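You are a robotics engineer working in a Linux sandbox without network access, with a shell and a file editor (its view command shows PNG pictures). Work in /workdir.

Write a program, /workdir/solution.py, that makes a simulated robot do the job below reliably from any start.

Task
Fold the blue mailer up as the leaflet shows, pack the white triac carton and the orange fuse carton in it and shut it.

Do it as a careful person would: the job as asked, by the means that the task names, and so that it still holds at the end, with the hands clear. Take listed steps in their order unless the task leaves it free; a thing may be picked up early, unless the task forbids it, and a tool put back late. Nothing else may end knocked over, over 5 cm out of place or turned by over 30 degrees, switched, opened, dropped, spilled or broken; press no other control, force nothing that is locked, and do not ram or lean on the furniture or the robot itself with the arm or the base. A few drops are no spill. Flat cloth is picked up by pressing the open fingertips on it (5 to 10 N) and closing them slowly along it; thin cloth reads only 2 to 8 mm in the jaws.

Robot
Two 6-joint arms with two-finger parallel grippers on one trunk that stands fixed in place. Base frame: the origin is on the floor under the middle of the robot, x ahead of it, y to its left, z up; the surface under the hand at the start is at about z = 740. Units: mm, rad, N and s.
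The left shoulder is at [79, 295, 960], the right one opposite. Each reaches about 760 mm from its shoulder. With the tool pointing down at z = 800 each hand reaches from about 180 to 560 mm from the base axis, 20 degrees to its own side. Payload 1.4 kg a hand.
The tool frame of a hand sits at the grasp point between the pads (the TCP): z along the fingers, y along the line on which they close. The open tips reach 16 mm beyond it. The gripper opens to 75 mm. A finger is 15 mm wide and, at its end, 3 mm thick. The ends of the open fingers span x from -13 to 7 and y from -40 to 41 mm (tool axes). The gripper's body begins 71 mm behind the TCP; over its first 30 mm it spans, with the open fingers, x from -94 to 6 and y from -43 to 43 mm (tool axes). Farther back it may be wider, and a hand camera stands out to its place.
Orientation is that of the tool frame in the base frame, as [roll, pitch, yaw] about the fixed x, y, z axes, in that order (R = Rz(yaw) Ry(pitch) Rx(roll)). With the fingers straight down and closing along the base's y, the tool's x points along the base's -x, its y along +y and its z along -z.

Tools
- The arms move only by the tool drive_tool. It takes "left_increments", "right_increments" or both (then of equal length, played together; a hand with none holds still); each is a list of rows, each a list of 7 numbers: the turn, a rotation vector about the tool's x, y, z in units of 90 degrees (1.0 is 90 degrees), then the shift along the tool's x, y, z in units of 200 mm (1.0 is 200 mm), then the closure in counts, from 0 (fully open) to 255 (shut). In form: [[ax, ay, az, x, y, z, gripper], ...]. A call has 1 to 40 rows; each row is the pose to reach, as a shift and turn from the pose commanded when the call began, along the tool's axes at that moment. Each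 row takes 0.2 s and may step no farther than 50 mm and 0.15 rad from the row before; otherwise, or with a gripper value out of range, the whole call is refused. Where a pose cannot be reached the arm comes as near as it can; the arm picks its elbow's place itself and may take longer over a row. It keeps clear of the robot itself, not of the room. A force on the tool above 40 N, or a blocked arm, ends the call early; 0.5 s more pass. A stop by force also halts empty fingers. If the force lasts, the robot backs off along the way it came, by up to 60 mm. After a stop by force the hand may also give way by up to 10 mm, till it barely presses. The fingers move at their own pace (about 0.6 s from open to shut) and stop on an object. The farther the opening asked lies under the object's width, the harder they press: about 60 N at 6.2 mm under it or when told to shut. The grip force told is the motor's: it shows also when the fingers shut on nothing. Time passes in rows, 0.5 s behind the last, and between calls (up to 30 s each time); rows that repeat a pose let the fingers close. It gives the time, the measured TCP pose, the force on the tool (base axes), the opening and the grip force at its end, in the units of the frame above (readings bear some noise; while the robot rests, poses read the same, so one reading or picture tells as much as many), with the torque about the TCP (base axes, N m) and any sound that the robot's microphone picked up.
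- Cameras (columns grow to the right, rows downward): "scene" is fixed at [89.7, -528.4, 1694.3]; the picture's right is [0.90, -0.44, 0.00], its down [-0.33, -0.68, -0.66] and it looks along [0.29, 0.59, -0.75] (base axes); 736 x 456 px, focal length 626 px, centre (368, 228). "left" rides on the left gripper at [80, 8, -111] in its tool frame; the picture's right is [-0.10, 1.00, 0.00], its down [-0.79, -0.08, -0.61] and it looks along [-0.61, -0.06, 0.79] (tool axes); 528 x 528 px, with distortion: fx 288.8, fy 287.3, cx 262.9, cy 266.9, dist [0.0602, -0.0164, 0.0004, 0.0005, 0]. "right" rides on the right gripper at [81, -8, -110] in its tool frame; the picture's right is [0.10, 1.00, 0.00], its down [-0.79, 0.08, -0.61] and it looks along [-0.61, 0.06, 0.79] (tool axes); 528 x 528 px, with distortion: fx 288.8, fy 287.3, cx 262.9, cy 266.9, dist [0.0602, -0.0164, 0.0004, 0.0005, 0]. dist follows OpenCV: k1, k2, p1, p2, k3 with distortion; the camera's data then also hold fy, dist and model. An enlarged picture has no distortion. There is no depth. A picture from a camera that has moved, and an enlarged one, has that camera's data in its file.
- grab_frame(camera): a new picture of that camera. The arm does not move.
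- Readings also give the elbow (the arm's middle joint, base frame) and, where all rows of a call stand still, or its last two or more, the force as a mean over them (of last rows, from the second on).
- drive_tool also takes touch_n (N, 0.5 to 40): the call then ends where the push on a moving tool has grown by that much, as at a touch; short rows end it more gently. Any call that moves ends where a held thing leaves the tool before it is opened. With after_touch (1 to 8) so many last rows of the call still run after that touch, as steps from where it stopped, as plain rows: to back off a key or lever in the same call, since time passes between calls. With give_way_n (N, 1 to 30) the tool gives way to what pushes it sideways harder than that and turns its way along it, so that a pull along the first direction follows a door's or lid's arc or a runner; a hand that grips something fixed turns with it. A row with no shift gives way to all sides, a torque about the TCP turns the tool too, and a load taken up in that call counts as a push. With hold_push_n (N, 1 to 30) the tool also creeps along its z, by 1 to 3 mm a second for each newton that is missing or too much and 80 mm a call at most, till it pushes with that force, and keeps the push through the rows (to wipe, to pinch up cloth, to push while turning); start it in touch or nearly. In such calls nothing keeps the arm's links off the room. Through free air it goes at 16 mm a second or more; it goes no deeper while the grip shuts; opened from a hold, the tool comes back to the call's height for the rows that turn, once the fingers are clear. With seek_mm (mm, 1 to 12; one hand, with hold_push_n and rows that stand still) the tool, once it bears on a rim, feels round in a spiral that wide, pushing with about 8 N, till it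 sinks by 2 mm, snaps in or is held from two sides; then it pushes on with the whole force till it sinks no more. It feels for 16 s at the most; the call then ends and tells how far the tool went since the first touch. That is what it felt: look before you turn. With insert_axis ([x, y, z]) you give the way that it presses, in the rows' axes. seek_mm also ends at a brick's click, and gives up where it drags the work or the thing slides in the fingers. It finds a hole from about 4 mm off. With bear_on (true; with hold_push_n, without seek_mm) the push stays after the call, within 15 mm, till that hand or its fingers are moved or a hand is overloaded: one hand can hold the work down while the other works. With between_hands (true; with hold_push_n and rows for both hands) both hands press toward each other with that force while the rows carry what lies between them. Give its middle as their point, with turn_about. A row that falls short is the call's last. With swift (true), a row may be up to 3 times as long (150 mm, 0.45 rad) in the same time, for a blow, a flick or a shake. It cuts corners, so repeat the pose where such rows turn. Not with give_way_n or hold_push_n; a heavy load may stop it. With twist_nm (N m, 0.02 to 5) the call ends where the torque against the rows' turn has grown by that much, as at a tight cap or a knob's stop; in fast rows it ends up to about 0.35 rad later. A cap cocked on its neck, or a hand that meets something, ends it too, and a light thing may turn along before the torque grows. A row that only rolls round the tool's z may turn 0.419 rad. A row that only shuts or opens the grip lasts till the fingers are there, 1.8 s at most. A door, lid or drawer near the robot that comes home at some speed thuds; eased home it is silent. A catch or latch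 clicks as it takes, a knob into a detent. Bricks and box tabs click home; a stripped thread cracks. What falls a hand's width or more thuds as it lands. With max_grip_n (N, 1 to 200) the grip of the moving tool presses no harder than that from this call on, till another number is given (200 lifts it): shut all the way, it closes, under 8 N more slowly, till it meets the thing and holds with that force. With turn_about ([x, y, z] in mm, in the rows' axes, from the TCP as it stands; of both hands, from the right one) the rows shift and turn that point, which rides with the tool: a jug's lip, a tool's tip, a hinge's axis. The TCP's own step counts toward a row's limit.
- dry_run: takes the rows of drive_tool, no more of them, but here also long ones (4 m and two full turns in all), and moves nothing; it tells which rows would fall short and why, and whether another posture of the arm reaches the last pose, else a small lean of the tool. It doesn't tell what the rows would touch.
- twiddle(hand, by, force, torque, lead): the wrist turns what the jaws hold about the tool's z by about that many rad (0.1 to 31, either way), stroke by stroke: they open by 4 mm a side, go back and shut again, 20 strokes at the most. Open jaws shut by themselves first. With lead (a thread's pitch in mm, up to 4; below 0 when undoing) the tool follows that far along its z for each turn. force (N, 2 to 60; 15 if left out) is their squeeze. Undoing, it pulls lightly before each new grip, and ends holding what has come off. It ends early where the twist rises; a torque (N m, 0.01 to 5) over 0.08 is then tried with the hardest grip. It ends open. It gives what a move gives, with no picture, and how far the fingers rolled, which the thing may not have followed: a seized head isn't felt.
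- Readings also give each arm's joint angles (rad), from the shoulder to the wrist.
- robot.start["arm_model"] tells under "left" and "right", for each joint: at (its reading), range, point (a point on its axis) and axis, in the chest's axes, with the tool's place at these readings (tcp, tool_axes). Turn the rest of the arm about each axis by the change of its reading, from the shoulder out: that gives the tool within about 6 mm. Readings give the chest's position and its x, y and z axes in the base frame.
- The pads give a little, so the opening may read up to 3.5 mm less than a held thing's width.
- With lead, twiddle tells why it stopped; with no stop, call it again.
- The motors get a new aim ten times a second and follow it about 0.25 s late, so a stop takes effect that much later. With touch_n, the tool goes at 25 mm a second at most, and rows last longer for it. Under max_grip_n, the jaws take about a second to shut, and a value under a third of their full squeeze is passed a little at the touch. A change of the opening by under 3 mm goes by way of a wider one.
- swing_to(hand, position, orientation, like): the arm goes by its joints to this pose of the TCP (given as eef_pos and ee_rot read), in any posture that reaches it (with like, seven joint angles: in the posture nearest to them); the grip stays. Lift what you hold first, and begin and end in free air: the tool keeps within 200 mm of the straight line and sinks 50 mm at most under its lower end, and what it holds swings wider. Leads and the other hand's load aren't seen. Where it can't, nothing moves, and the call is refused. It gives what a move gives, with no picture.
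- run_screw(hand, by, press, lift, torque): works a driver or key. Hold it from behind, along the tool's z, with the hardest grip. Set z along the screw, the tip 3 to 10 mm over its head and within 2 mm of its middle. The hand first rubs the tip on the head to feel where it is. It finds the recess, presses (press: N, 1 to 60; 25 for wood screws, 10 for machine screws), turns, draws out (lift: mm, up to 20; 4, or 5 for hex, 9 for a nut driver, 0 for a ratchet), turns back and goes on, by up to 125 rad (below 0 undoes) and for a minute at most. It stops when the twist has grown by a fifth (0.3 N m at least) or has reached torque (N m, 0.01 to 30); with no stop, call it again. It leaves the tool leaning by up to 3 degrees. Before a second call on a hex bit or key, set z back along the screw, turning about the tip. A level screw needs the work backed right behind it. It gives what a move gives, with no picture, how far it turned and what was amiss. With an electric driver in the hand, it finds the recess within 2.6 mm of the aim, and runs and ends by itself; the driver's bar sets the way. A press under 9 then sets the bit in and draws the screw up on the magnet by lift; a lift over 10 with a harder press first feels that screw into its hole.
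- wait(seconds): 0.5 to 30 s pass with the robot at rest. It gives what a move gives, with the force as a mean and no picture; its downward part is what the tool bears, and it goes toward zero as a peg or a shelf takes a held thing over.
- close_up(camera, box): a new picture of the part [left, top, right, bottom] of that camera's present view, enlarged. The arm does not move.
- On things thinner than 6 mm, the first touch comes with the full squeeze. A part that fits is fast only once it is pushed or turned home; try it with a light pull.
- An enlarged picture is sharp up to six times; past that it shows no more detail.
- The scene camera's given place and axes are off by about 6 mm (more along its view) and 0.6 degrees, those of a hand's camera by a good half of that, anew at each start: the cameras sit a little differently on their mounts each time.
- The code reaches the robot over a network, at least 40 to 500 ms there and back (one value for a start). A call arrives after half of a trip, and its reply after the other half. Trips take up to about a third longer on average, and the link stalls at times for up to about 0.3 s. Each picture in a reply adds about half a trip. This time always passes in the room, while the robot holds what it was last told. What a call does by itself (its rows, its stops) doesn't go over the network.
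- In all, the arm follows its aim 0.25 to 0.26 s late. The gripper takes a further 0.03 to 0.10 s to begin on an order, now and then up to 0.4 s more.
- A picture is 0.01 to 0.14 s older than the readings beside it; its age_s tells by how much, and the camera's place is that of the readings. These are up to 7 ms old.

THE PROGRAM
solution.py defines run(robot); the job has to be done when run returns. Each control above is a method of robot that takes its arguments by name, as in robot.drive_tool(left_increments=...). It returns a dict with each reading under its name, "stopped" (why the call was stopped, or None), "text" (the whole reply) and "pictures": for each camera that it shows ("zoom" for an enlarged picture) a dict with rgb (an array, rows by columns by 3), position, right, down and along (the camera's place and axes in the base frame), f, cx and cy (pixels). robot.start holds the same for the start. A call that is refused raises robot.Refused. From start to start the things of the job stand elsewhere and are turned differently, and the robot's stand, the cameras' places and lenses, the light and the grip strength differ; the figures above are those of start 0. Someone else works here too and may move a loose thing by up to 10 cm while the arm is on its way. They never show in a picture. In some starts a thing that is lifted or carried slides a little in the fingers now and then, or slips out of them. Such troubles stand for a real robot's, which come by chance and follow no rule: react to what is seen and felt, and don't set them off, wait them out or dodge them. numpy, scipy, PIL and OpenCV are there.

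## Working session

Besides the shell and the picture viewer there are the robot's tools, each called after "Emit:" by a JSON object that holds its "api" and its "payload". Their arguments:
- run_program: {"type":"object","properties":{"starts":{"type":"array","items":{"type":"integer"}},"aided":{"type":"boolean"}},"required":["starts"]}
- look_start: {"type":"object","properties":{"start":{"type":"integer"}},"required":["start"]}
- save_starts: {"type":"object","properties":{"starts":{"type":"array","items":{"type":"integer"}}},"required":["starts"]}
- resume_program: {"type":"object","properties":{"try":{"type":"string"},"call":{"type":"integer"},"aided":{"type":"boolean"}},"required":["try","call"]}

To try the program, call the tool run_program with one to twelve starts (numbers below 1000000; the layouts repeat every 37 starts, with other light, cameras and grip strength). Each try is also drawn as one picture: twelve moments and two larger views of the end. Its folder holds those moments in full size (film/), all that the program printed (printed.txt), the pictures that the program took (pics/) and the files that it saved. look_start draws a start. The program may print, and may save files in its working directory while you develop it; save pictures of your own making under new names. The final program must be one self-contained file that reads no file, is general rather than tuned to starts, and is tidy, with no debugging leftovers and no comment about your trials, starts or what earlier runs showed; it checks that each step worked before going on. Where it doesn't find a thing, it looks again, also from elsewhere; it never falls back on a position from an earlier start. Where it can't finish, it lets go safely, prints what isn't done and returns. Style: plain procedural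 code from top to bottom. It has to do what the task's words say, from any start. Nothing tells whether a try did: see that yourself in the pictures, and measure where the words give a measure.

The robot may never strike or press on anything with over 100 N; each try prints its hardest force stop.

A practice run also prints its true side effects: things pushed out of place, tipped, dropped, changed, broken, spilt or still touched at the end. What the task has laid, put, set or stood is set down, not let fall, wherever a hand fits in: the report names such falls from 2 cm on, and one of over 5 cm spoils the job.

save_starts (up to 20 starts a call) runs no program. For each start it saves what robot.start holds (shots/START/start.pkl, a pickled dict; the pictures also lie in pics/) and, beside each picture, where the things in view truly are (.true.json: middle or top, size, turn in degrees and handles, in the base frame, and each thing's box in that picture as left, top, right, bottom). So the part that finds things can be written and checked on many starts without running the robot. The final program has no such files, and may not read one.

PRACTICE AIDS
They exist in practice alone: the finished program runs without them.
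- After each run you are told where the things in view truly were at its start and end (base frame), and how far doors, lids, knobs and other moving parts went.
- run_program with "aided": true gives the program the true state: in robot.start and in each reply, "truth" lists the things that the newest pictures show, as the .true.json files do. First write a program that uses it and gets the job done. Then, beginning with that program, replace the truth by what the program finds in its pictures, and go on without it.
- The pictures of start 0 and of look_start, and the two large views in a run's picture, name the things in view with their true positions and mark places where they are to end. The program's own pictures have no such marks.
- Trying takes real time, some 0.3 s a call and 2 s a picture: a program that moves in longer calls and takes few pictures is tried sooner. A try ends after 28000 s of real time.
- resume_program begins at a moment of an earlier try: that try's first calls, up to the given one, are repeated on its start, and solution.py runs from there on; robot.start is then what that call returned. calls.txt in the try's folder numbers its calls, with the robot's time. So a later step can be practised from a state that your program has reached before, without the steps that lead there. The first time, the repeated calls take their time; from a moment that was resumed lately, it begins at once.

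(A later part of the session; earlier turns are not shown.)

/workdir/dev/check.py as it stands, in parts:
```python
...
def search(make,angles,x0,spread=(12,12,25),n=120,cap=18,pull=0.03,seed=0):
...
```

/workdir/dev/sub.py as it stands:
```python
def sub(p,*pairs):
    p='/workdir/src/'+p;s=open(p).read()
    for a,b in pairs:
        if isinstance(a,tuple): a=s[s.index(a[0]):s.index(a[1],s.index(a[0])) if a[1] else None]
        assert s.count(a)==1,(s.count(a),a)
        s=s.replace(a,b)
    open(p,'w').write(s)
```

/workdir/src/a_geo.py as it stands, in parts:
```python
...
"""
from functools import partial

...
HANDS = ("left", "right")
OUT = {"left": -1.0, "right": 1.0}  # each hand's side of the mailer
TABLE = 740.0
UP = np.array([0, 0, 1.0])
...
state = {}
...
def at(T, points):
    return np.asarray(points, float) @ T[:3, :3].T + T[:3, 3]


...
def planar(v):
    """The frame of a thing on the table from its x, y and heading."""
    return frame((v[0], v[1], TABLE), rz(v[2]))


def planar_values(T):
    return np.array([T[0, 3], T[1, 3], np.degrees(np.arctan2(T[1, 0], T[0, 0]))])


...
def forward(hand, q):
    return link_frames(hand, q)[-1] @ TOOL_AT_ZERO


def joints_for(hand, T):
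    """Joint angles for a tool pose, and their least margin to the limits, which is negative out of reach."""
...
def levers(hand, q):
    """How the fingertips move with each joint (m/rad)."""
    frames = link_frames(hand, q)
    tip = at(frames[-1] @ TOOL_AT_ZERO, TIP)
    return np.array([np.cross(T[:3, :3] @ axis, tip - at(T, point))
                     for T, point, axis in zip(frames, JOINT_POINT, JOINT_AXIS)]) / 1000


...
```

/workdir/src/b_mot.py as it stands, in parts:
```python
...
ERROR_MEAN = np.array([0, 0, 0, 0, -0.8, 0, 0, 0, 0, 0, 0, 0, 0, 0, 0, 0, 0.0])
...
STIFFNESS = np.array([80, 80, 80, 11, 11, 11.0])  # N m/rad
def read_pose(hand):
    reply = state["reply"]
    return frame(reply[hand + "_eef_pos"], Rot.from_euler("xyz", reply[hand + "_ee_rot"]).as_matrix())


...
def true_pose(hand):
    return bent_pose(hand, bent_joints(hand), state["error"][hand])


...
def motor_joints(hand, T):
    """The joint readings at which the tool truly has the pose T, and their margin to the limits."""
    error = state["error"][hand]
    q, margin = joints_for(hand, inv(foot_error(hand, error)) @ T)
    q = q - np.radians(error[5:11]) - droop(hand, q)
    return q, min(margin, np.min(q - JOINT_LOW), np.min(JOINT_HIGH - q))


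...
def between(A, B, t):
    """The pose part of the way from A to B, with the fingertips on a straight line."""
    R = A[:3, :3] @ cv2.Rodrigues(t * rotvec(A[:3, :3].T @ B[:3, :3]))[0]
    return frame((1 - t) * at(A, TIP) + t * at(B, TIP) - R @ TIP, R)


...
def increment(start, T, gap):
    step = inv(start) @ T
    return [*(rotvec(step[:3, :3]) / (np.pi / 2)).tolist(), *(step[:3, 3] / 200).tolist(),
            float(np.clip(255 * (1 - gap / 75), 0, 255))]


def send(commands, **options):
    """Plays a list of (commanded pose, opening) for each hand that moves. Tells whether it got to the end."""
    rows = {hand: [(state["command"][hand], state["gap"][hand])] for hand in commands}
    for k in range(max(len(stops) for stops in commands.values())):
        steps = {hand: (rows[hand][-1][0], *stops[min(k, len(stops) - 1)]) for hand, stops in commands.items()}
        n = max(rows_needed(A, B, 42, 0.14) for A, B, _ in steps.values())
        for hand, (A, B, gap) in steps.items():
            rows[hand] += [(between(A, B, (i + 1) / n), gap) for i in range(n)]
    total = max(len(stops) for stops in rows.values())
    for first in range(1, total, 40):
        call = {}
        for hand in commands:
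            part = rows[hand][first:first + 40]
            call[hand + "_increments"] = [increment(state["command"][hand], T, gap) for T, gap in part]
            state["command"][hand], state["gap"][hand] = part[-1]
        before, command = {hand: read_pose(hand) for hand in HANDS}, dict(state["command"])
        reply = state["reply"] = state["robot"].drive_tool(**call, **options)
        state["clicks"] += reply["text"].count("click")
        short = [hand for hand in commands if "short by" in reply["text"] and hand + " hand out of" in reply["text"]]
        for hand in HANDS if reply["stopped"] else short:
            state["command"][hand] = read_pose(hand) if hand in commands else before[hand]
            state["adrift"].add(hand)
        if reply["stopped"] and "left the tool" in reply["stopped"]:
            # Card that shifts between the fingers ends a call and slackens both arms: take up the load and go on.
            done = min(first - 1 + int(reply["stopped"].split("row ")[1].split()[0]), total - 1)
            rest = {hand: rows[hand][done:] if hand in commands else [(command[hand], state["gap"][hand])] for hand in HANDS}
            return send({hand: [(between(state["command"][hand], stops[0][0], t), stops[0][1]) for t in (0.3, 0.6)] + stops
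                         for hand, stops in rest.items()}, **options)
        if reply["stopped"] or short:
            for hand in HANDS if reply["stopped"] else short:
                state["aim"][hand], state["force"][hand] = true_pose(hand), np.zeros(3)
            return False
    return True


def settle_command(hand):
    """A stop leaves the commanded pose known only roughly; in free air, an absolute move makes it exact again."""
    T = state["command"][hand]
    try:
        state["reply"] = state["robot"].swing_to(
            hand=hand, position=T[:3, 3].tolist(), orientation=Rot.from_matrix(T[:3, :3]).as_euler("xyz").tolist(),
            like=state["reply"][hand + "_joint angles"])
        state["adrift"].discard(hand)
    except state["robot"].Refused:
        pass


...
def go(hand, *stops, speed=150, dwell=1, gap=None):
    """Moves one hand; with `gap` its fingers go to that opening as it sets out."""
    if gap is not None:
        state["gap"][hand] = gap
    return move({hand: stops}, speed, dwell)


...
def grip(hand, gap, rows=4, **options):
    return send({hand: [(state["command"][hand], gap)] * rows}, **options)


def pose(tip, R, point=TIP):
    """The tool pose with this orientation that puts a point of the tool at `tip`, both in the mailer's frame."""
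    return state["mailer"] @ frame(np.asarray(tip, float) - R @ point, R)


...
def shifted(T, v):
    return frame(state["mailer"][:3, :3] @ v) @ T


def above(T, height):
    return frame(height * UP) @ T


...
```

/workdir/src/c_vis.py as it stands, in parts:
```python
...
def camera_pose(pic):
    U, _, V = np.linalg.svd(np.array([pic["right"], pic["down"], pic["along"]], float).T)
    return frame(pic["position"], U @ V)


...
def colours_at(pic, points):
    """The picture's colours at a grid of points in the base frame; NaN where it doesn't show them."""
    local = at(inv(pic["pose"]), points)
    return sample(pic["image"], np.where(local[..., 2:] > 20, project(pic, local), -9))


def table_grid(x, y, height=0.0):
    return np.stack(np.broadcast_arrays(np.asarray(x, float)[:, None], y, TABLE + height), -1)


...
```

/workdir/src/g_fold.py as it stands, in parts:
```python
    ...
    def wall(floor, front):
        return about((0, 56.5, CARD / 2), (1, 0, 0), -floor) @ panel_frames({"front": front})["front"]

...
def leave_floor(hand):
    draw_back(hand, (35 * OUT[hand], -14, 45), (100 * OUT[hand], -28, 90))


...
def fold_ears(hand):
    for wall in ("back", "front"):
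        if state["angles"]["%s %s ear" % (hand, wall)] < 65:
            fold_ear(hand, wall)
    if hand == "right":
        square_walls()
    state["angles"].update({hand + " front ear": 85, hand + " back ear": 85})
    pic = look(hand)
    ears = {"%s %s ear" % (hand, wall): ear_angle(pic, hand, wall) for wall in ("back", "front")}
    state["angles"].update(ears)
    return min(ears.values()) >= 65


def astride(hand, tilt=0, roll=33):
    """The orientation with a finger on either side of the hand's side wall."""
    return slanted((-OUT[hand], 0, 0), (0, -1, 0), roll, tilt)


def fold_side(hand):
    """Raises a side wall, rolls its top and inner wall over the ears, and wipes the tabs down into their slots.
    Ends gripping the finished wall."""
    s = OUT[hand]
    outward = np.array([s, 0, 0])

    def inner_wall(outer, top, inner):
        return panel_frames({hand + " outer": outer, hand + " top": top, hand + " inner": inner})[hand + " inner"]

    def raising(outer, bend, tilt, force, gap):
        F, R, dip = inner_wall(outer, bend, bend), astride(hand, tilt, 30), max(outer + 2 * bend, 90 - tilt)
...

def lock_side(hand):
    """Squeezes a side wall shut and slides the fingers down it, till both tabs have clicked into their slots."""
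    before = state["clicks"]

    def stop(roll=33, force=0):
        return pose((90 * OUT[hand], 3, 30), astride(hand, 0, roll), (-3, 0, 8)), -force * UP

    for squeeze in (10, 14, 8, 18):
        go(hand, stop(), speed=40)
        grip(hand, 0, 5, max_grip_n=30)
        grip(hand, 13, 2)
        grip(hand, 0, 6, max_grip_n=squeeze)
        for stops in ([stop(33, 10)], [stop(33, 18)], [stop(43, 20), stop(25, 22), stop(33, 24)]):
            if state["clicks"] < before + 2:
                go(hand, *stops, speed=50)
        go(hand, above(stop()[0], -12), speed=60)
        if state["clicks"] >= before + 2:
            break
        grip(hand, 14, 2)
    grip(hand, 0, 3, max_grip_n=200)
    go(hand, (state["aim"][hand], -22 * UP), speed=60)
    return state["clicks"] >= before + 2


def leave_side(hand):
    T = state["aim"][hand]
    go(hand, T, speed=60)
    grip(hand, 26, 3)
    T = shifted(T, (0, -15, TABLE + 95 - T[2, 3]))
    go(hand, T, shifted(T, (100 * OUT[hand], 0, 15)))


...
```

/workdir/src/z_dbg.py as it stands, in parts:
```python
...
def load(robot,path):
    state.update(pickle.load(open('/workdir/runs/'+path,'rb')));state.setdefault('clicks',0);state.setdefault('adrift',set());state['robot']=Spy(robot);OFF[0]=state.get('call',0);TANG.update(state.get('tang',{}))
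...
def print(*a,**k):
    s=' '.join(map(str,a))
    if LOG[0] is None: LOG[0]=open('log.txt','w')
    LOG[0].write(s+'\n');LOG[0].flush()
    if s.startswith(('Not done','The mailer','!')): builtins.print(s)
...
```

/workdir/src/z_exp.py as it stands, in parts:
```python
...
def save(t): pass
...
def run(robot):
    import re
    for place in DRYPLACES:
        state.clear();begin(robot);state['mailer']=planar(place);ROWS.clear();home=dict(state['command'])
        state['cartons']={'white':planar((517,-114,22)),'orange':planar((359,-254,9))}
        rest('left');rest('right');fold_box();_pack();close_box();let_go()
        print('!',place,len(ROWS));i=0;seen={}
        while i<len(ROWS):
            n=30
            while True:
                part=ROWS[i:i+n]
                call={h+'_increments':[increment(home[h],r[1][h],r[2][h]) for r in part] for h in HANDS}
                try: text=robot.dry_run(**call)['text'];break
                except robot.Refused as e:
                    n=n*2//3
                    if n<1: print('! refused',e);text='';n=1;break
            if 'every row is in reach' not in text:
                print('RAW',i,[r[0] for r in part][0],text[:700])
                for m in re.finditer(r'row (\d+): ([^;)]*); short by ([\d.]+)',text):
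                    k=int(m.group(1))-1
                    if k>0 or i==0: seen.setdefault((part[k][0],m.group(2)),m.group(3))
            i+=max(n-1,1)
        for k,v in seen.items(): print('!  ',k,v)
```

```bash
cd /workdir; cat > /tmp/t.py <<'EOF'
import glob,pickle
exec(''.join(open(f).read() for f in sorted(glob.glob('/workdir/src/[a-y]_*.py'))))
np.set_printoptions(precision=1,suppress=True,linewidth=170)
state.update(pickle.load(open('runs/056_start0/state_prelockleft.pkl','rb')))
print(planar_values(state['mailer']),state['error'])
def cmd(hand,roll,f,y=3):
    T=pose((90 * OUT[hand], y, 30), astride(hand, 0, roll), (-3, 0, 8));q=motor_joints(hand,T)[0]
    C=forward(hand,q+levers(hand,q)@(-f*UP)/STIFFNESS)
    print(hand,roll,f,'tcp',C[:3,3],'cam',at(C,(100,0,-120)),'wrist',at(C,(-44,0,-166)),np.degrees(joints_for(hand,C)[0]))
for r,f in((33,0),(33,18),(43,20),(33,24)): cmd('left',r,f)
for r,f in((33,0),(33,18),(43,20),(33,24)): cmd('right',r,f)
state['error']={h:ERROR_MEAN for h in HANDS};state['mailer']=planar((364,128,-88));print()
for h in HANDS:
  for r,f in((33,0),(33,18),(43,20),(33,24)): cmd(h,r,f)
EOF
python3 /tmp/t.py
```

```text
[396.7 124.1 -88.5] {'left': array([ 3.3,  0.2, -1.9, -0.2, -0.6,  0.2, -0.1,  0. ,  1.8,  0.4,  1.4, -5.6,  3.4,  5.6,  0.1,  0.1,  0. ]), 'right': array([-3.3, -0.2,  0. , -0.1, -0.8,  0.5,  0.2, -0.1, -0.5, -0.7, -1.2, -1.2,  0.3, -5.4,  0. ,  0.1,  0.3])}
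left 33 0 tcp [394.4 209.8 778.3] cam [243.9 210.1 820.1] wrist [336.2 210.3 939.9] [ -18.    19.1   50.1 -102.5   10.    15. ]
left 33 18 tcp [316.7 230.3 735.3] cam [184.7 227.8 818.9] wrist [307.6 219.6 906.5] [-18.   23.4  53.3 -92.8   8.4  15. ]
left 43 20 tcp [293.7 238.3 721.2] cam [155.5 237.  794.1] wrist [270.9 223.  890.7] [ -20.1   23.6   63.2 -106.7   11.5   14.6]
left 33 24 tcp [289.4 237.6 726.4] cam [166.2 233.4 822.3] wrist [297.1 223.  897.3] [-18.   24.8  54.3 -89.5   7.9  15. ]
right 33 0 tcp [398.6  33.4 775.7] cam [250.2  27.3 824.1] wrist [347.6  30.8 939.6] [ 49.   43.5   5.1 -71.9 -22.6 -42. ]
right 33 18 tcp [342.  -15.7 712.9] cam [208.7 -13.1 794.2] wrist [329.4   9.9 882.2] [ 49.   49.4   8.6 -65.4 -19.  -42. ]
right 43 20 tcp [327.1 -29.1 698.4] cam [186.3 -30.8 765.8] wrist [296.2   1.1 864.6] [ 51.9  47.8  18.2 -75.9 -24.7 -41.1]
right 33 24 tcp [321.8 -33.6 696.8] cam [195.1 -26.4 787.9] wrist [322.1   1.5 864.9] [ 49.   51.4   9.8 -63.2 -17.8 -42. ]

left 33 0 tcp [357.5 217.  773.3] cam [208.5 211.8 819.7] wrist [304.3 215.6 936.5] [ -19.1   14.9   57.3 -103.4   11.2   18.1]
left 33 18 tcp [286.2 236.4 738.3] cam [154.6 228.8 822.1] wrist [277.9 224.7 909.4] [-19.1  18.7  60.2 -94.5   9.4  18. ]
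left 43 20 tcp [264.8 244.5 724.7] cam [126.6 238.2 797.1] wrist [242.1 227.9 894.1] [ -21.6   19.7   69.8 -108.8   12.9   17.9]
left 33 24 tcp [261.4 243.2 731.1] cam [137.7 234.1 826.1] wrist [268.3 228.  902. ] [-19.1  20.   61.2 -91.5   8.9  18. ]
right 33 0 tcp [363.2  40.7 775.2] cam [214.2  35.1 821.8] wrist [310.2  37.  938.6] [ 53.4  40.5  10.8 -73.6 -24.7 -46.7]
right 33 18 tcp [311.2  -9.9 716.9] cam [175.7  -7.2 794.5] wrist [294.   15.2 885.9] [ 53.4  46.1  14.2 -67.3 -20.7 -46.7]
right 43 20 tcp [298.2 -22.7 703.7] cam [155.2 -24.6 766.5] wrist [262.    6.2 869. ] [ 56.6  45.1  22.7 -77.  -26.7 -46.2]
right 33 24 tcp [292.7 -28.3 702. ] cam [163.1 -21.  788.9] wrist [287.6   6.7 870.1] [ 53.4  48.   15.4 -65.2 -19.4 -46.6]
```

```bash
cd /workdir; python3 - <<'EOF'
exec(open('dev/sub.py').read())
sub('a_geo.py',("from functools import partial","import re\nfrom functools import partial"))
sub('b_mot.py',(("    for first in range(1, total, 40):","def settle_command"),'''    for first in range(1, total, 40):
        call, before = {}, {hand: read_pose(hand) for hand in HANDS}
        for hand in commands:
            part = rows[hand][first:first + 40]
            call[hand + "_increments"] = [increment(state["command"][hand], T, gap) for T, gap in part]
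            state["command"][hand], state["gap"][hand] = part[-1]
        reply = state["reply"] = state["robot"].drive_tool(**call, **options)
        state["clicks"] += reply["text"].count("click")
        short = re.search(r"row (\\d+): .*?short by ([\\d.]+) mm", reply["text"])
        if reply["stopped"]:
            done = min(first - 1 + int(re.search(r"\\d+|$", reply["stopped"])[0] or 1), total - 1)
            rest = {hand: rows[hand][done:] if hand in commands else [(state["command"][hand], state["gap"][hand])]
                    for hand in HANDS}
            state["command"] = {hand: read_pose(hand) if hand in commands else before[hand] for hand in HANDS}
            state["adrift"] = set(HANDS)
            if "left the tool" in reply["stopped"]:
                # Card that shifts between the fingers ends a call and slackens both arms: take up the load and go on.
                return send({hand: [(between(state["command"][hand], stops[0][0], t), stops[0][1]) for t in (0.3, 0.6)]
                             + stops for hand, stops in rest.items()}, **options)
        elif short:
            for hand in commands:
                (A, _), (B, _) = rows[hand][first - 2 + int(short[1]):][:2]
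                step = np.linalg.norm(B[:3, 3] - A[:3, 3]) + 1e-6
                state["command"][hand] = between(B, A, min(float(short[2]) / step, 1))
                state["adrift"].add(hand)
        if reply["stopped"] or short:
            for hand in HANDS if reply["stopped"] else commands:
                state["aim"][hand], state["force"][hand] = true_pose(hand), np.zeros(3)
            return False
    return True


'''))
sub('g_fold.py',(("def lock_side","def leave_side"),'''def on_side(hand, roll=22, force=0):
    return pose((90 * OUT[hand], -14, 34), astride(hand, 0, roll), (-3, 0, 8)), -force * UP


def lock_side(hand):
    """Squeezes a side wall shut and works the fingers down it, till both tabs have clicked into their slots."""
    wanted, stop = state["clicks"] + 2, partial(on_side, hand)
    for squeeze in (7, 12, 5, 18):
        go(hand, stop(), speed=50)
        grip(hand, 0, 5, max_grip_n=30)
        grip(hand, 13, 2)
        grip(hand, 0, 7, max_grip_n=squeeze)
        for stops in ([stop(22, 12)], [stop(22, 18)], [stop(30, 20), stop(14, 24), stop(22, 24)]):
            if state["clicks"] < wanted:
                go(hand, *stops, speed=50)
        go(hand, above(stop()[0], -8), speed=60)
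        grip(hand, 15, 2, max_grip_n=200)
        if state["clicks"] >= wanted:
            return True
    return False


def hold_side(hand):
    go(hand, on_side(hand), speed=60)
    grip(hand, 0, 4)
    go(hand, on_side(hand, force=20), speed=60)


'''),
('''    Ends gripping the finished wall."""''','''    Ends astride the finished wall."""'''),
('''        if hand == "right":
            leave_floor("left")''','''        if hand == "right":
            hold_side("right")
            leave_floor("left")'''),
('''    T = shifted(T, (0, -15, TABLE + 95 - T[2, 3]))''','''    T = shifted(T, (0, -10, TABLE + 95 - T[2, 3]))'''))
EOF
sed -n '/SAVED laid/,$p' runs/053_start8/log.txt | cut -c1-170 | head -50
```

```text
SAVED laid call 330 t 780.4
scoop:1305 #331 r [  73 -111   59] off [ 2 -2 -6] F [ 1 -1  3] g59.8 
scoop:1308 #332 r [  74 -105    6] off [ 3 -2 -5] F [ 0 -1  3] g59.8 
scoop:1309 #333 r [ 75 -91   2] off [ 3 -3 -1] F [ 0  5 -1] g60.2 
scoop:1310 #334 r [ 76 -86   5] off [ 4  3 -6] F [0 4 4] g60.2 
scoop:1311 #335 r [ 75 -85  10] off [ 4  4 -2] F [0 4 2] g60.2 blue[377, 116, 744, -89, 2] back=2
scoop:1314 #336 r [ 70 -87  27] off [ 3 -4 -9] F [2 0 5] g60.2 blue[377, 116, 745, -89, 4] back=4
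fold_front:1356 #337 r [ 65  -3 126] off [-1 -7 -7] F [ 4 -1  4] g59.8 blue[399, 116, 786, -89, 52] back=52 front=5 Louter=3 Router=2
fold_front:1357 #338 r [ 64 -10 124] off [ 2 -2 -9] F [ 3 -2  2] g2.2 blue[405, 116, 790, -89, 59] back=59 front=11
fold_front:1360 #339 r [ 64 -57  72] off [ 2  1 -7] F [ 5 -3  2] g2.2 blue[382, 116, 765, -89, 24] back=24 front=44
draw_back:1285 #340 l [ 6 88 29] off [-4 -4 -5] F [ 0 -1  3] g0.0 
fold_front:1362 #341 l [-78  48  69] off [-3 -2 -1] F [0 0 4] g0.0 
fold_front:1363 #342 r [ 65 -62  29] off [ 3  0 -5] F [ 3 -2  2] g2.2 blue[377, 116, 743, -89, 1] back=4 front=78 Louter=1 Router=1
press_down:1278 #343 l [-73  30  14] off [-7  0 -2] F [ 1 -1  2] g0.0 
press_down:1279 #344 l [-76  25   2] off [-10  -5  -2] F [  1   0 -24] g0.0 
fold_front:1367 #345 r [ 65 -33  23] off [ 3 -4  3] F [-1  1 -3] g2.6 blue[378, 115, 745, -89, 4] back=7 front=142 LfrontE=-16 RfrontE=-9
fold_front:1371 #346 r [ 65 -32  22] off [ 3 -4  2] F [-2  1 -5] g2.6 
fold_front:1371 #347 r [ 66 -32  20] off [ 4 -3  1] F [-2  1 -7] g2.6 LfrontE=-18
fold_front:1373 #349 r [ 65 -57  28] off [ 3  0 -6] F [ 1 -1  0] g2.2 blue[376, 115, 742, -89, 0] back=4 front=90 LfrontE=-9 RfrontE=-1
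fold_front:1374 #350 r [ 65 -58  28] off [ 3 -1 -7] F [ 2 -1  2] g40.3 front=86
fold_front:1376 #351 r [101 -58 101] off [ 2 -1 -7] F [ 2 -1  3] g40.3 
fold_front:1378 #352 l [-74  15  -2] off [ -8 -15  -6] F [  2   1 -26] g0.0 
view_box:1210 #353 r [102 -58 104] off [ 3 -1 -6] F [ 2 -1  2] g40.3 
view_box:1211 #354 r [103 -70 178] off [ 1  0 -5] F [ 1 -1  2] g74.9 lid=-5
  MEASURE #355 r False moved [0. 0. 0.] {'front': 0} err [-1.  1. -0.]
view_box:1211 #356 r [137 -35 212] off [ 2 -2 -6] F [ 1 -1  4] g74.9 
  MEASURE #357 r False moved [0. 0. 0.] {'front': 0} err [-1.  1. -0.]
view_box:1211 #358 r [ 92 -86 242] off [ 1 -2 -5] F [ 1 -1  3] g74.9 
  MEASURE #359 r False moved [0. 0. 0.] {'front': 0} err [-1.  1. -0.]
Not done: fold the mailer, pack the cartons, shut the lid (the mailer was lost from sight).
let_go:1790 #360 l [-71  25   6] off [-5 -5  3] F [ 2  0 -1] g0.0 
let_go:1791 #361 l [-70  33  10] off [-4  3  6] F [ 2  0 -1] g19.8 blue[376, 112, 742, -88, 1]
let_go:1792 #362 l [-69  27 130] off [-3 -3  0] F [ 0 -2  4] g19.8 blue[376, 112, 750, -88, 8] back=10 lid=-2
let_go:1790 #363 r [ 91 -86 242] off [ 1 -2 -5] F [ 1 -1  3] g74.9 
let_go:1791 #364 r [ 91 -86 242] off [ 1 -2 -5] F [ 1 -1  2] g74.9 
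rest:663 #365 l [-304 -118  167] off [ 1 -6  3] F [1 0 1] g74.6 
rest:663 #366 r [ 534 -125  162] off [-1 -1 -2] F [0 0 3] g74.9 
```

```bash
cd /workdir; grep -E "drag_blank|press_along|NOTE" runs/053_start8/log.txt | cut -c1-220 | head -50; echo; grep -E "drag_blank|press_along|NOTE" runs/053_start11/log.txt | cut -c1-220 | head -30;  python3 - <<'EOF'
import pickle
L=pickle.load(open('/workdir/dev/layouts.pkl','rb'))
print(type(L))
for k in (L if isinstance(L,dict) else range(len(L))): print(k,str(L[k])[:260])
EOF
```

```text
drag_blank:1051 #45 l [-118    8   50] off [-3 -2 -4] F [ 0 -1  3] g0.0 
drag_blank:1051 #46 r [117  10  53] off [ 2  0 -1] F [0 0 1] g0.0 
drag_blank:1052 #47 l [-116    9   13] off [-1 -1 -1] F [ 0  1 -1] g0.0 r [117   9  14] off [ 2 -1  0] F [ 0  0 -1] g0.0 
drag_blank:1053 #48 l [-118    3    5] off [-3 -7  1] F [  3   4 -16] g0.0 r [123   3   4] off [ 8 -7  0] F [ -4   3 -16] g0.0 
   NOTE #49 ['stopped in row 8 (right hand): the force on the tool passed its limit at 40 N (the readings are from after the stop); the commanded pose is now the me']
press_along:1062 #49 l [-120    7    7] off [0 0 0] F [ 0  0 -1] g0.0 r [120   6   5] off [0 0 0] F [0 0 1] g0.0 blue[299, 42, 741, -97, 0]
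press_along:1062 #50 l [-199   41    6] off [ 12 -16  -1] F [-2  1 -7] g0.0 r [70 51  3] off [ 43 -44  -3] F [ -5   5 -16] g0.0 blue[338, 84, 741, -95, 0]
press_along:1062 #51 l [-214   52    6] off [  8 -22  -1] F [-1  2 -9] g0.0 r [52 71  2] off [ 67 -68  -4] F [ -7   7 -17] g0.0 blue[354, 97, 741, -93, 0]
press_along:1062 #52 l [-222   59    6] off [ -3 -20  -1] F [  2   3 -10] g0.0 r [40 91  1] off [ 80 -73  -4] F [ -9   8 -16] g0.0 blue[369, 105, 741, -91, 0]
press_along:1062 #53 l [-221   60    6] off [-13 -17  -1] F [  4   3 -11] g0.0 r [36 95  1] off [ 88 -72  -4] F [ -9   7 -16] g0.0 blue[372, 106, 741, -90, 0]
drag_blank:1071 #54 l [-224   57   48] off [-3 -3  1] F [ 1 -1  5] g0.0 r [38 95 38] off [ 2  0 -7] F [ 1 -1  3] g0.0 
drag_blank:1051 #103 l [-119    5   54] off [-4 -5  0] F [1 0 1] g0.0 
drag_blank:1051 #104 r [119   8  48] off [ 4 -2 -6] F [ 1 -2  4] g0.0 
drag_blank:1052 #105 l [-119    8   15] off [-4 -2  1] F [ 1 -1  1] g0.0 r [118   9   8] off [ 3 -1 -6] F [ 1 -2  4] g0.0 
drag_blank:1053 #106 l [-120    1    5] off [-5 -9  1] F [  2   2 -11] g0.0 r [119   6   4] off [ 4 -4  0] F [-1  1 -9] g0.0 
press_along:1062 #107 l [-122    1    5] off [ 10 -13   1] F [-2  1 -8] g0.0 r [118   6   3] off [ 21 -15  -1] F [ -5   4 -15] g0.0 
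press_along:1062 #108 l [-136    6    5] off [ 12 -12   1] F [-2  1 -7] g0.0 r [107  14   3] off [ 27 -19  -1] F [ -6   5 -17] g0.0 blue[378, 115, 741, -90, 0]
press_along:1062 #109 l [-138    6    5] off [ 12 -10   2] F [-2  0 -7] g0.0 r [107  14   2] off [ 33 -22  -1] F [ -7   6 -18] g0.0 
press_along:1062 #110 l [-139    6    5] off [10 -9  1] F [-2  1 -8] g0.0 r [107  14   2] off [ 38 -25  -2] F [ -8   6 -19] g0.0 
press_along:1062 #111 l [-140    6    5] off [ 8 -7  2] F [-2  0 -8] g0.0 r [107  14   2] off [ 44 -28  -2] F [ -8   6 -20] g0.0 
drag_blank:1071 #112 l [-143    6   46] off [-3  0  2] F [1 0 1] g0.0 r [109  13  37] off [ 2 -1 -6] F [ 1 -1  3] g0.0 
drag_blank:1051 #162 l [-120    7   54] off [-5 -3  1] F [1 0 1] g0.0 
drag_blank:1051 #163 r [118   7  49] off [ 3 -3 -5] F [ 1 -1  2] g0.0 
drag_blank:1052 #164 l [-119    7   15] off [-4 -3  1] F [ 1 -1  1] g0.0 r [116   7   9] off [ 1 -3 -5] F [ 1 -1  3] g0.0 
drag_blank:1053 #165 l [-121   -2    4] off [ -6 -12   0] F [  2   2 -10] g0.0 r [118   5   3] off [ 3 -5  0] F [-1  1 -8] g0.0 
press_along:1062 #166 l [-122   -2    5] off [  0 -11   1] F [ 1  1 -9] g0.0 r [117   4   3] off [ 10 -11   0] F [ -3   3 -12] g0.0 
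press_along:1062 #167 l [-126   -2    5] off [  3 -10   1] F [ 0  1 -9] g0.0 r [117   5   3] off [ 17 -16  -1] F [ -4   4 -15] g0.0 
press_along:1062 #168 l [-128   -2    5] off [  3 -10   1] F [ 0  1 -9] g0.0 r [116   5   3] off [ 23 -21  -1] F [ -5   5 -17] g0.0 
press_along:1062 #169 l [-128   -2    5] off [ 4 -9  1] F [ 0  1 -8] g0.0 r [116   6   3] off [ 28 -26  -1] F [ -6   6 -18] g0.0 
press_along:1062 #170 l [-128   -2    5] off [ 4 -9  1] F [-1  1 -7] g0.0 r [116   6   3] off [ 34 -31  -1] F [ -7   7 -20] g0.0 
drag_blank:1071 #171 l [-131   -4   47] off [-3 -2  3] F [ 1  0 -1] g0.0 r [119   6  38] off [ 3  0 -6] F [ 0 -1  3] g0.0 
drag_blank:1051 #221 l [-119    6   54] off [-4 -4  0] F [1 0 1] g0.0 
drag_blank:1051 #222 r [117  11  51] off [ 2  1 -3] F [ 0 -1  1] g0.0 
drag_blank:1052 #223 l [-120    7   14] off [-5 -3  0] F [ 1 -1  1] g0.0 r [118   9  10] off [ 3 -1 -4] F [ 1 -1  2] g0.0 
drag_blank:1053 #224 l [-121   -3    4] off [ -6 -13   0] F [  2   2 -10] g0.0 r [120   5   3] off [ 5 -5  0] F [-1  1 -9] g0.0 
press_along:1062 #225 l [-122   -3    4] off [  0 -13   0] F [  1   2 -10] g0.0 r [119   6   3] off [ 12 -10  -1] F [ -3   3 -12] g0.0 
press_along:1062 #226 l [-123   -2    4] off [  6 -13   0] F [-1  1 -8] g0.0 r [119   6   3] off [ 18 -15  -1] F [ -5   4 -15] g0.0 
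press_along:1062 #227 l [-124   -2    4] off [ 10 -13   0] F [-2  1 -7] g0.0 r [118   6   3] off [ 23 -19  -1] F [ -6   5 -17] g0.0 
press_along:1062 #228 l [-124   -2    4] off [ 14 -13   1] F [-3  1 -6] g0.0 r [118   7   3] off [ 29 -24  -1] F [ -6   6 -18] g0.0 
press_along:1062 #229 l [-130   -1    4] off [ 12 -11   1] F [-2  1 -7] g0.0 r [118   7   2] off [ 34 -28  -2] F [ -7   7 -20] g0.0 
drag_blank:1071 #230 l [-134   -1   45] off [-4 -1  1] F [ 1 -1  0] g0.0 r [119   7  39] off [ 1  1 -5] F [ 1 -2  4] g0.0 
drag_blank:1051 #280 l [-119    8   55] off [-4 -2  1] F [ 2 -1  1] g0.0 
drag_blank:1051 #281 r [119   8  47] off [ 4 -2 -6] F [ 1 -2  4] g0.0 
drag_blank:1052 #282 l [-119    8   14] off [-4 -2  0] F [ 1 -2  4] g0.0 r [118   7   8] off [ 3 -3 -6] F [ 1 -2  4] g0.0 
drag_blank:1053 #283 l [-120   -1    4] off [ -5 -11   0] F [ 2  1 -9] g0.0 r [119   6   3] off [ 4 -4  0] F [-1  1 -8] g0.0 
press_along:1062 #284 l [-122   -1    4] off [  0 -11   0] F [ 1  1 -9] g0.0 r [118   5   4] off [ 11 -11   0] F [ -3   3 -12] g0.0 
press_along:1062 #285 l [-122   -1    4] off [  5 -11   0] F [-1  1 -7] g0.0 r [118   6   3] off [ 17 -16  -1] F [ -4   4 -15] g0.0 
press_along:1062 #286 l [-125    0    4] off [  8 -11   0] F [-1  1 -8] g0.0 r [117   7   3] off [ 23 -21  -1] F [ -5   5 -17] g0.0 
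press_along:1062 #287 l [-127    0    4] off [  8 -10   1] F [-1  1 -8] g0.0 r [117   7   3] off [ 28 -26  -1] F [ -6   6 -18] g0.0 
press_along:1062 #288 l [-127    0    4] off [ 8 -9  0] F [-2  0 -6] g0.0 r [117   7   2] off [ 33 -31  -1] F [ -7   7 -20] g0.0 blue[378, 117, 741, -89, 0]

drag_blank:1051 #86 l [-113    7   53] off [ 2 -3 -1] F [0 0 0] g0.0 
drag_blank:1051 #87 r [119  11  52] off [ 4  1 -1] F [0 0 0] g0.0 
drag_blank:1052 #88 l [-113    9   14] off [ 2 -1  0] F [ 0 -1  1] g0.0 r [118   9  13] off [ 3 -1 -1] F [0 0 0] g0.0 
drag_blank:1053 #89 l [-112    4    3] off [ 3 -6 -1] F [ 0  0 -7] g0.0 r [122   7   5] off [ 7 -3  1] F [-2  0 -9] g0.0 
press_along:1062 #90 l [-111 -159    4] off [-1  6  0] F [ 0 -2 -4] g0.0 r [ 88 -19   5] off [ 9 17  1] F [-2 -3 -8] g0.0 blue[447, 90, 741, -102, 0]
press_along:1062 #91 l [-109 -174    4] off [-3  3  0] F [ 0 -1 -6] g0.0 r [ 84 -31   5] off [ 7 25  1] F [-1 -4 -7] g0.0 blue[438, 99, 741, -100, 0]
press_along:1062 #92 l [-109 -174    4] off [-5  0  0] F [ 1  0 -8] g0.0 r [ 84 -40   5] off [ 4 23  1] F [ 0 -4 -5] g0.0 
press_along:1062 #93 l [-109 -174    4] off [-7 -2  0] F [ 1  1 -9] g0.0 r [ 83 -42   4] off [ 1 20  1] F [ 1 -4 -5] g0.0 
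press_along:1062 #94 l [-109 -173    4] off [-8 -4  0] F [  1   2 -10] g0.0 r [ 84 -43   4] off [-2 16  1] F [ 2 -3 -4] g0.0 
drag_blank:1071 #95 l [-109 -173   44] off [-1  1  0] F [0 0 2] g0.0 r [ 85 -42  44] off [1 0 0] F [0 0 0] g0.0 blue[435, 99, 742, -101, 0]
drag_blank:1051 #145 l [-115    8   54] off [ 0 -2  0] F [0 0 1] g0.0 
drag_blank:1051 #146 r [117   8  51] off [ 2 -2 -3] F [1 0 2] g0.0 
drag_blank:1052 #147 l [-115    9   14] off [ 0 -1  0] F [ 0 -1  1] g0.0 r [116   8  11] off [ 1 -2 -3] F [0 0 1] g0.0 
drag_blank:1053 #148 l [-115    2    4] off [ 0 -8  0] F [ 1  1 -8] g0.0 r [119   5   4] off [ 4 -5  0] F [-1  1 -9] g0.0 
press_along:1062 #149 l [-117  -39    4] off [-2  8  0] F [ 0 -2 -4] g0.0 r [116   3   4] off [7 4 0] F [-1 -1 -7] g0.0 blue[427, 103, 741, -97, 0]
press_along:1062 #150 l [-116  -57    4] off [-2  7  0] F [ 0 -2 -4] g0.0 r [114   1   4] off [ 8 11  0] F [-1 -2 -6] g0.0 blue[421, 105, 741, -95, 0]
press_along:1062 #151 l [-116  -57    4] off [-2  6  0] F [ 0 -2 -4] g0.0 r [114   0   4] off [ 8 16  0] F [ 0 -3 -4] g0.0 
press_along:1062 #152 l [-116  -57    4] off [-3  4  0] F [ 0 -1 -5] g0.0 r [113  -5   4] off [ 8 17  0] F [ 0 -4 -4] g0.0 
drag_blank:1071 #153 l [-114  -56   44] off [1 1 0] F [0 0 1] g0.0 r [112  -6  44] off [-2 -1  0] F [ 0  0 -1] g0.0 
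drag_blank:1051 #204 l [-115    9   53] off [ 0 -1 -1] F [0 0 0] g0.0 
drag_blank:1051 #205 r [115   8  55] off [ 0 -2  1] F [ 0  0 -1] g0.0 
drag_blank:1052 #206 l [-116    8   14] off [-1 -2  0] F [0 0 0] g0.0 r [114   8  16] off [-1 -2  2] F [ 0  1 -1] g0.0 
drag_blank:1053 #207 l [-116    1    4] off [-1 -9  0] F [ 1  2 -9] g0.0 r [119   3   4] off [ 4 -7  0] F [ -1   1 -10] g0.0 
press_along:1062 #208 l [-117  -13    4] off [-2  8  0] F [ 0 -2 -5] g0.0 r [119   3   4] off [ 5 -2  0] F [-1  0 -8] g0.0 blue[417, 106, 741, -94, 0]
press_along:1062 #209 l [-117  -31    5] off [-5  7  1] F [ 0 -2 -5] g0.0 r [118   2   4] off [5 2 0] F [-1  0 -7] g0.0 blue[415, 107, 741, -93, 0]
press_along:1062 #210 l [-117  -30    4] off [-6  6  1] F [ 1 -2 -5] g0.0 r [118   2   4] off [5 6 0] F [ 0 -1 -6] g0.0 
press_along:1062 #211 l [-117  -31    4] off [-8  5  0] F [ 1 -2 -5] g0.0 r [118   2   4] off [5 9 0] F [ 0 -2 -5] g0.0 
press_along:1062 #212 l [-117  -31    4] off [-10   4   0] F [ 2 -1 -6] g0.0 r [118   2   4] off [ 5 13  0] F [ 0 -3 -4] g0.0 
drag_blank:1071 #213 l [-117  -30   44] off [0 0 0] F [ 0 -1  2] g0.0 r [117   1  46] off [-1 -1  2] F [0 0 0] g0.0 blue[413, 107, 742, -94, 0]
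drag_blank:1051 #263 l [-116    9   54] off [-1 -1  0] F [ 0  0 -1] g0.0 
<class 'dict'>
0 {'edge': 250, 'Y': -405, 'blank': [379, 131, -107], 'white': [344, -134, 2], 'orange': [470, -114, -42]}
1 {'edge': 250, 'Y': -505, 'blank': [400, 34, -110], 'white': [378, -233, -153], 'orange': [561, -236, -49]}
2 {'edge': 250, 'Y': -505, 'blank': [368, 98, -85], 'white': [603, -196, 68], 'orange': [418, -261, 35]}
3 {'edge': 250, 'Y': -505, 'blank': [392, 69, -108], 'white': [323, -235, -163], 'orange': [423, -233, 35]}
4 {'edge': 350, 'Y': -505, 'blank': [475, 79, -51], 'white': [632, -191, 2], 'orange': [458, -148, 18]}
5 {'edge': 250, 'Y': -355, 'blank': [368, 197, -80], 'white': [314, -40, 117], 'orange': [589, 28, -171]}
6 {'edge': 250, 'Y': -405, 'blank': [362, 169, -89], 'white': [530, -71, -101], 'orange': [431, -131, -103]}
7 {'edge': 250, 'Y': -405, 'blank': [334, 206, -95], 'white': [323, -107, -31], 'orange': [479, -70, 49]}
8 {'edge': 200, 'Y': -505, 'blank': [296, 40, -97], 'white': [394, -252, -95], 'orange': [291, -244, 77]}
9 {'edge': 250, 'Y': -455, 'blank': [396, 77, -65], 'white': [496, -202, 170], 'orange': [618, -65, 93]}
10 {'edge': 300, 'Y': -455, 'blank': [403, 125, -101], 'white': [602, -236, -163], 'orange': [494, -170, 103]}
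11 {'edge': 350, 'Y': -555, 'blank': [490, 36, -123], 'white': [525, -308, 157], 'orange': [621, -211, -34]}
12 {'edge': 250, 'Y': -405, 'blank': [373, 213, -107], 'white': [450, -176, -105], 'orange': [554, -33, -46]}
13 {'edge': 250, 'Y': -455, 'blank': [394, 131, -93], 'white': [532, -106, 108], 'orange': [369, -143, -178]}
14 {'edge': 250, 'Y': -355, 'blank': [353, 217, -89], 'white': [314, -62, -84], 'orange': [563, -55, 113]}
15 {'edge': 300, 'Y': -505, 'blank': [395, 89, -86], 'white': [431, -225, -122], 'orange': [676, -140, 146]}
16 {'edge': 250, 'Y': -405, 'blank': [344, 189, -91], 'white': [406, -176, -93], 'orange': [537, -52, 33]}
17 {'edge': 350, 'Y': -505, 'blank': [445, 59, -83], 'white': [737, -190, -68], 'orange': [563, -239, 164]}
18 {'edge': 300, 'Y': -455, 'blank': [444, 114, -94], 'white': [422, -176, -90], 'orange': [607, -224, -84]}
19 {'edge': 250, 'Y': -405, 'blank': [389, 195, -80], 'white': [512, -124, 123], 'orange': [358, -125, -51]}
```

```bash
cd /workdir; ls runs/053_start8/film/ runs/053_start8/pics | head -30; ls shots/8 shots/8/pics
```

```text
runs/053_start8/film/:
00_0s.png
01_44s.png
02_66s.png
03_107s.png
04_154s.png
05_228s.png
06_286s.png
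07_401s.png
08_557s.png
09_733s.png
10_781s.png
11_889s.png

runs/053_start8/pics:
000_left.json
000_left.png
000_right.json
000_right.png
000_scene.json
000_scene.png
004_left.json
004_left.png
006_left.json
006_left.png
009_left.json
009_left.png
011_left.json
011_left.png
014_left.json
shots/8:
pics
start.pkl

shots/8/pics:
000_left.json
000_left.png
000_left.true.json
000_right.json
000_right.png
000_right.true.json
000_scene.json
000_scene.png
000_scene.true.json
```

View /workdir/runs/053_start8/film.png

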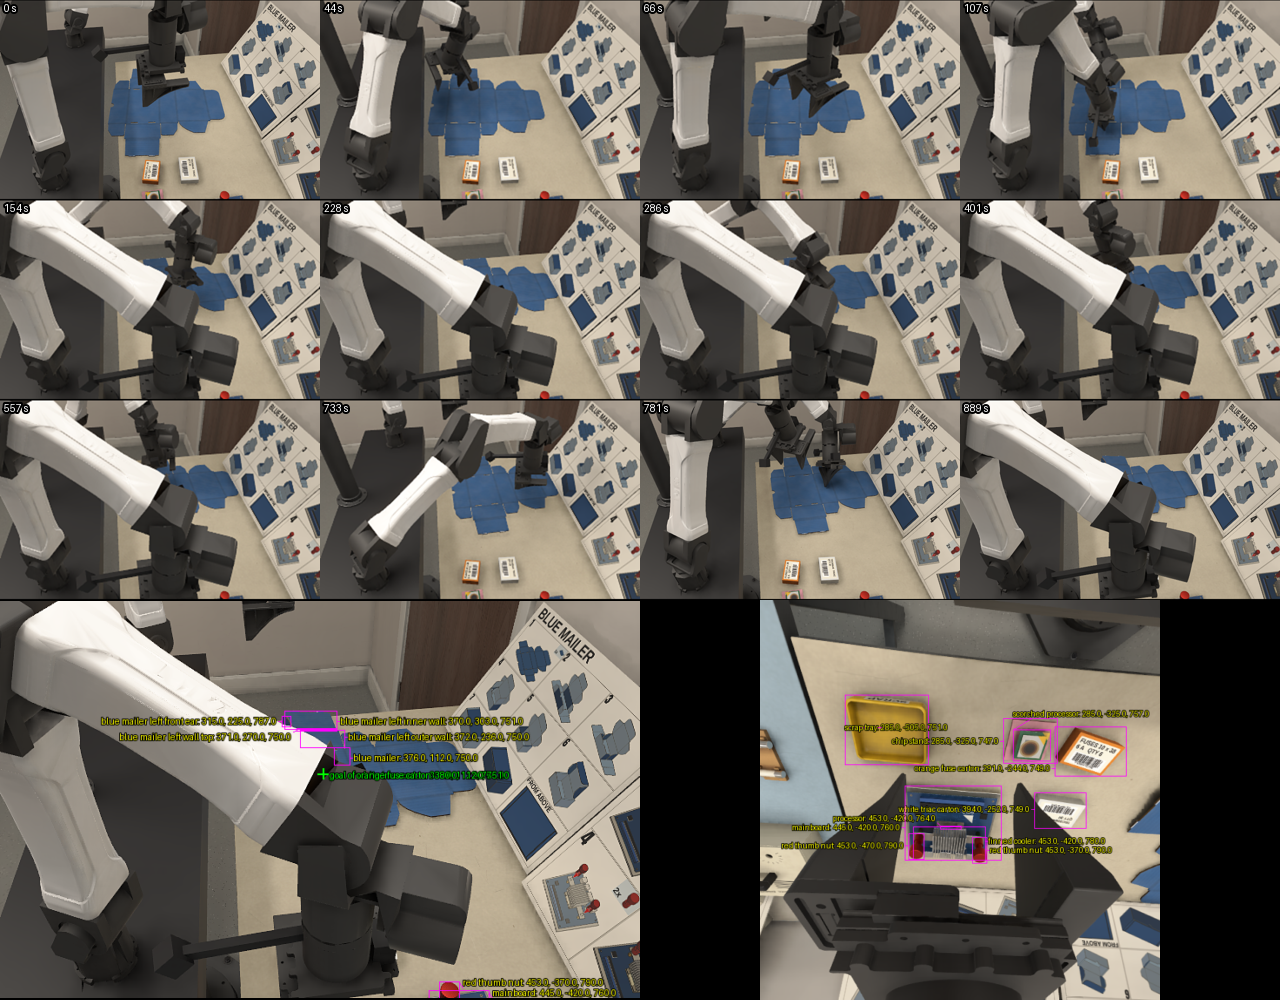

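```bash
cd /workdir; cat > /tmp/t.py <<'EOF'
import glob,pickle
exec(''.join(open(f).read() for f in sorted(glob.glob('/workdir/src/[a-y]_*.py'))))
from PIL import Image
L=pickle.load(open('/workdir/dev/layouts.pkl','rb'))
ims=[]
for n in (8,0,5,10,11,4):
    p=dict(pickle.load(open('shots/%d/start.pkl'%n,'rb'))['pictures']['scene']);p.setdefault('fy',p['f']);p['dist']=p.get('dist') or [0]*5
    p['pose']=camera_pose(p);p['image']=p['rgb'].astype(np.float32)
    e=L[n]['edge'];Y=L[n]['Y']
    x=np.arange(e+650,e-30,-1.5);y=np.arange(Y+900,Y+300,-1.5)
    c=np.nan_to_num(colours_at(p,table_grid(x,y))).astype(np.uint8).copy()
    for d in (0,400,450,500):
        i=int((650-d)/1.5);c[i,::4]=(255,0,0)
    c[::4,int(70/1.5)]=(255,0,0)
    ims.append(c)
Image.fromarray(np.vstack([np.hstack(ims[:3]),np.hstack(ims[3:])])).save('/tmp/m1.png')
EOF
python3 /tmp/t.py
```

```text
(no output)
```

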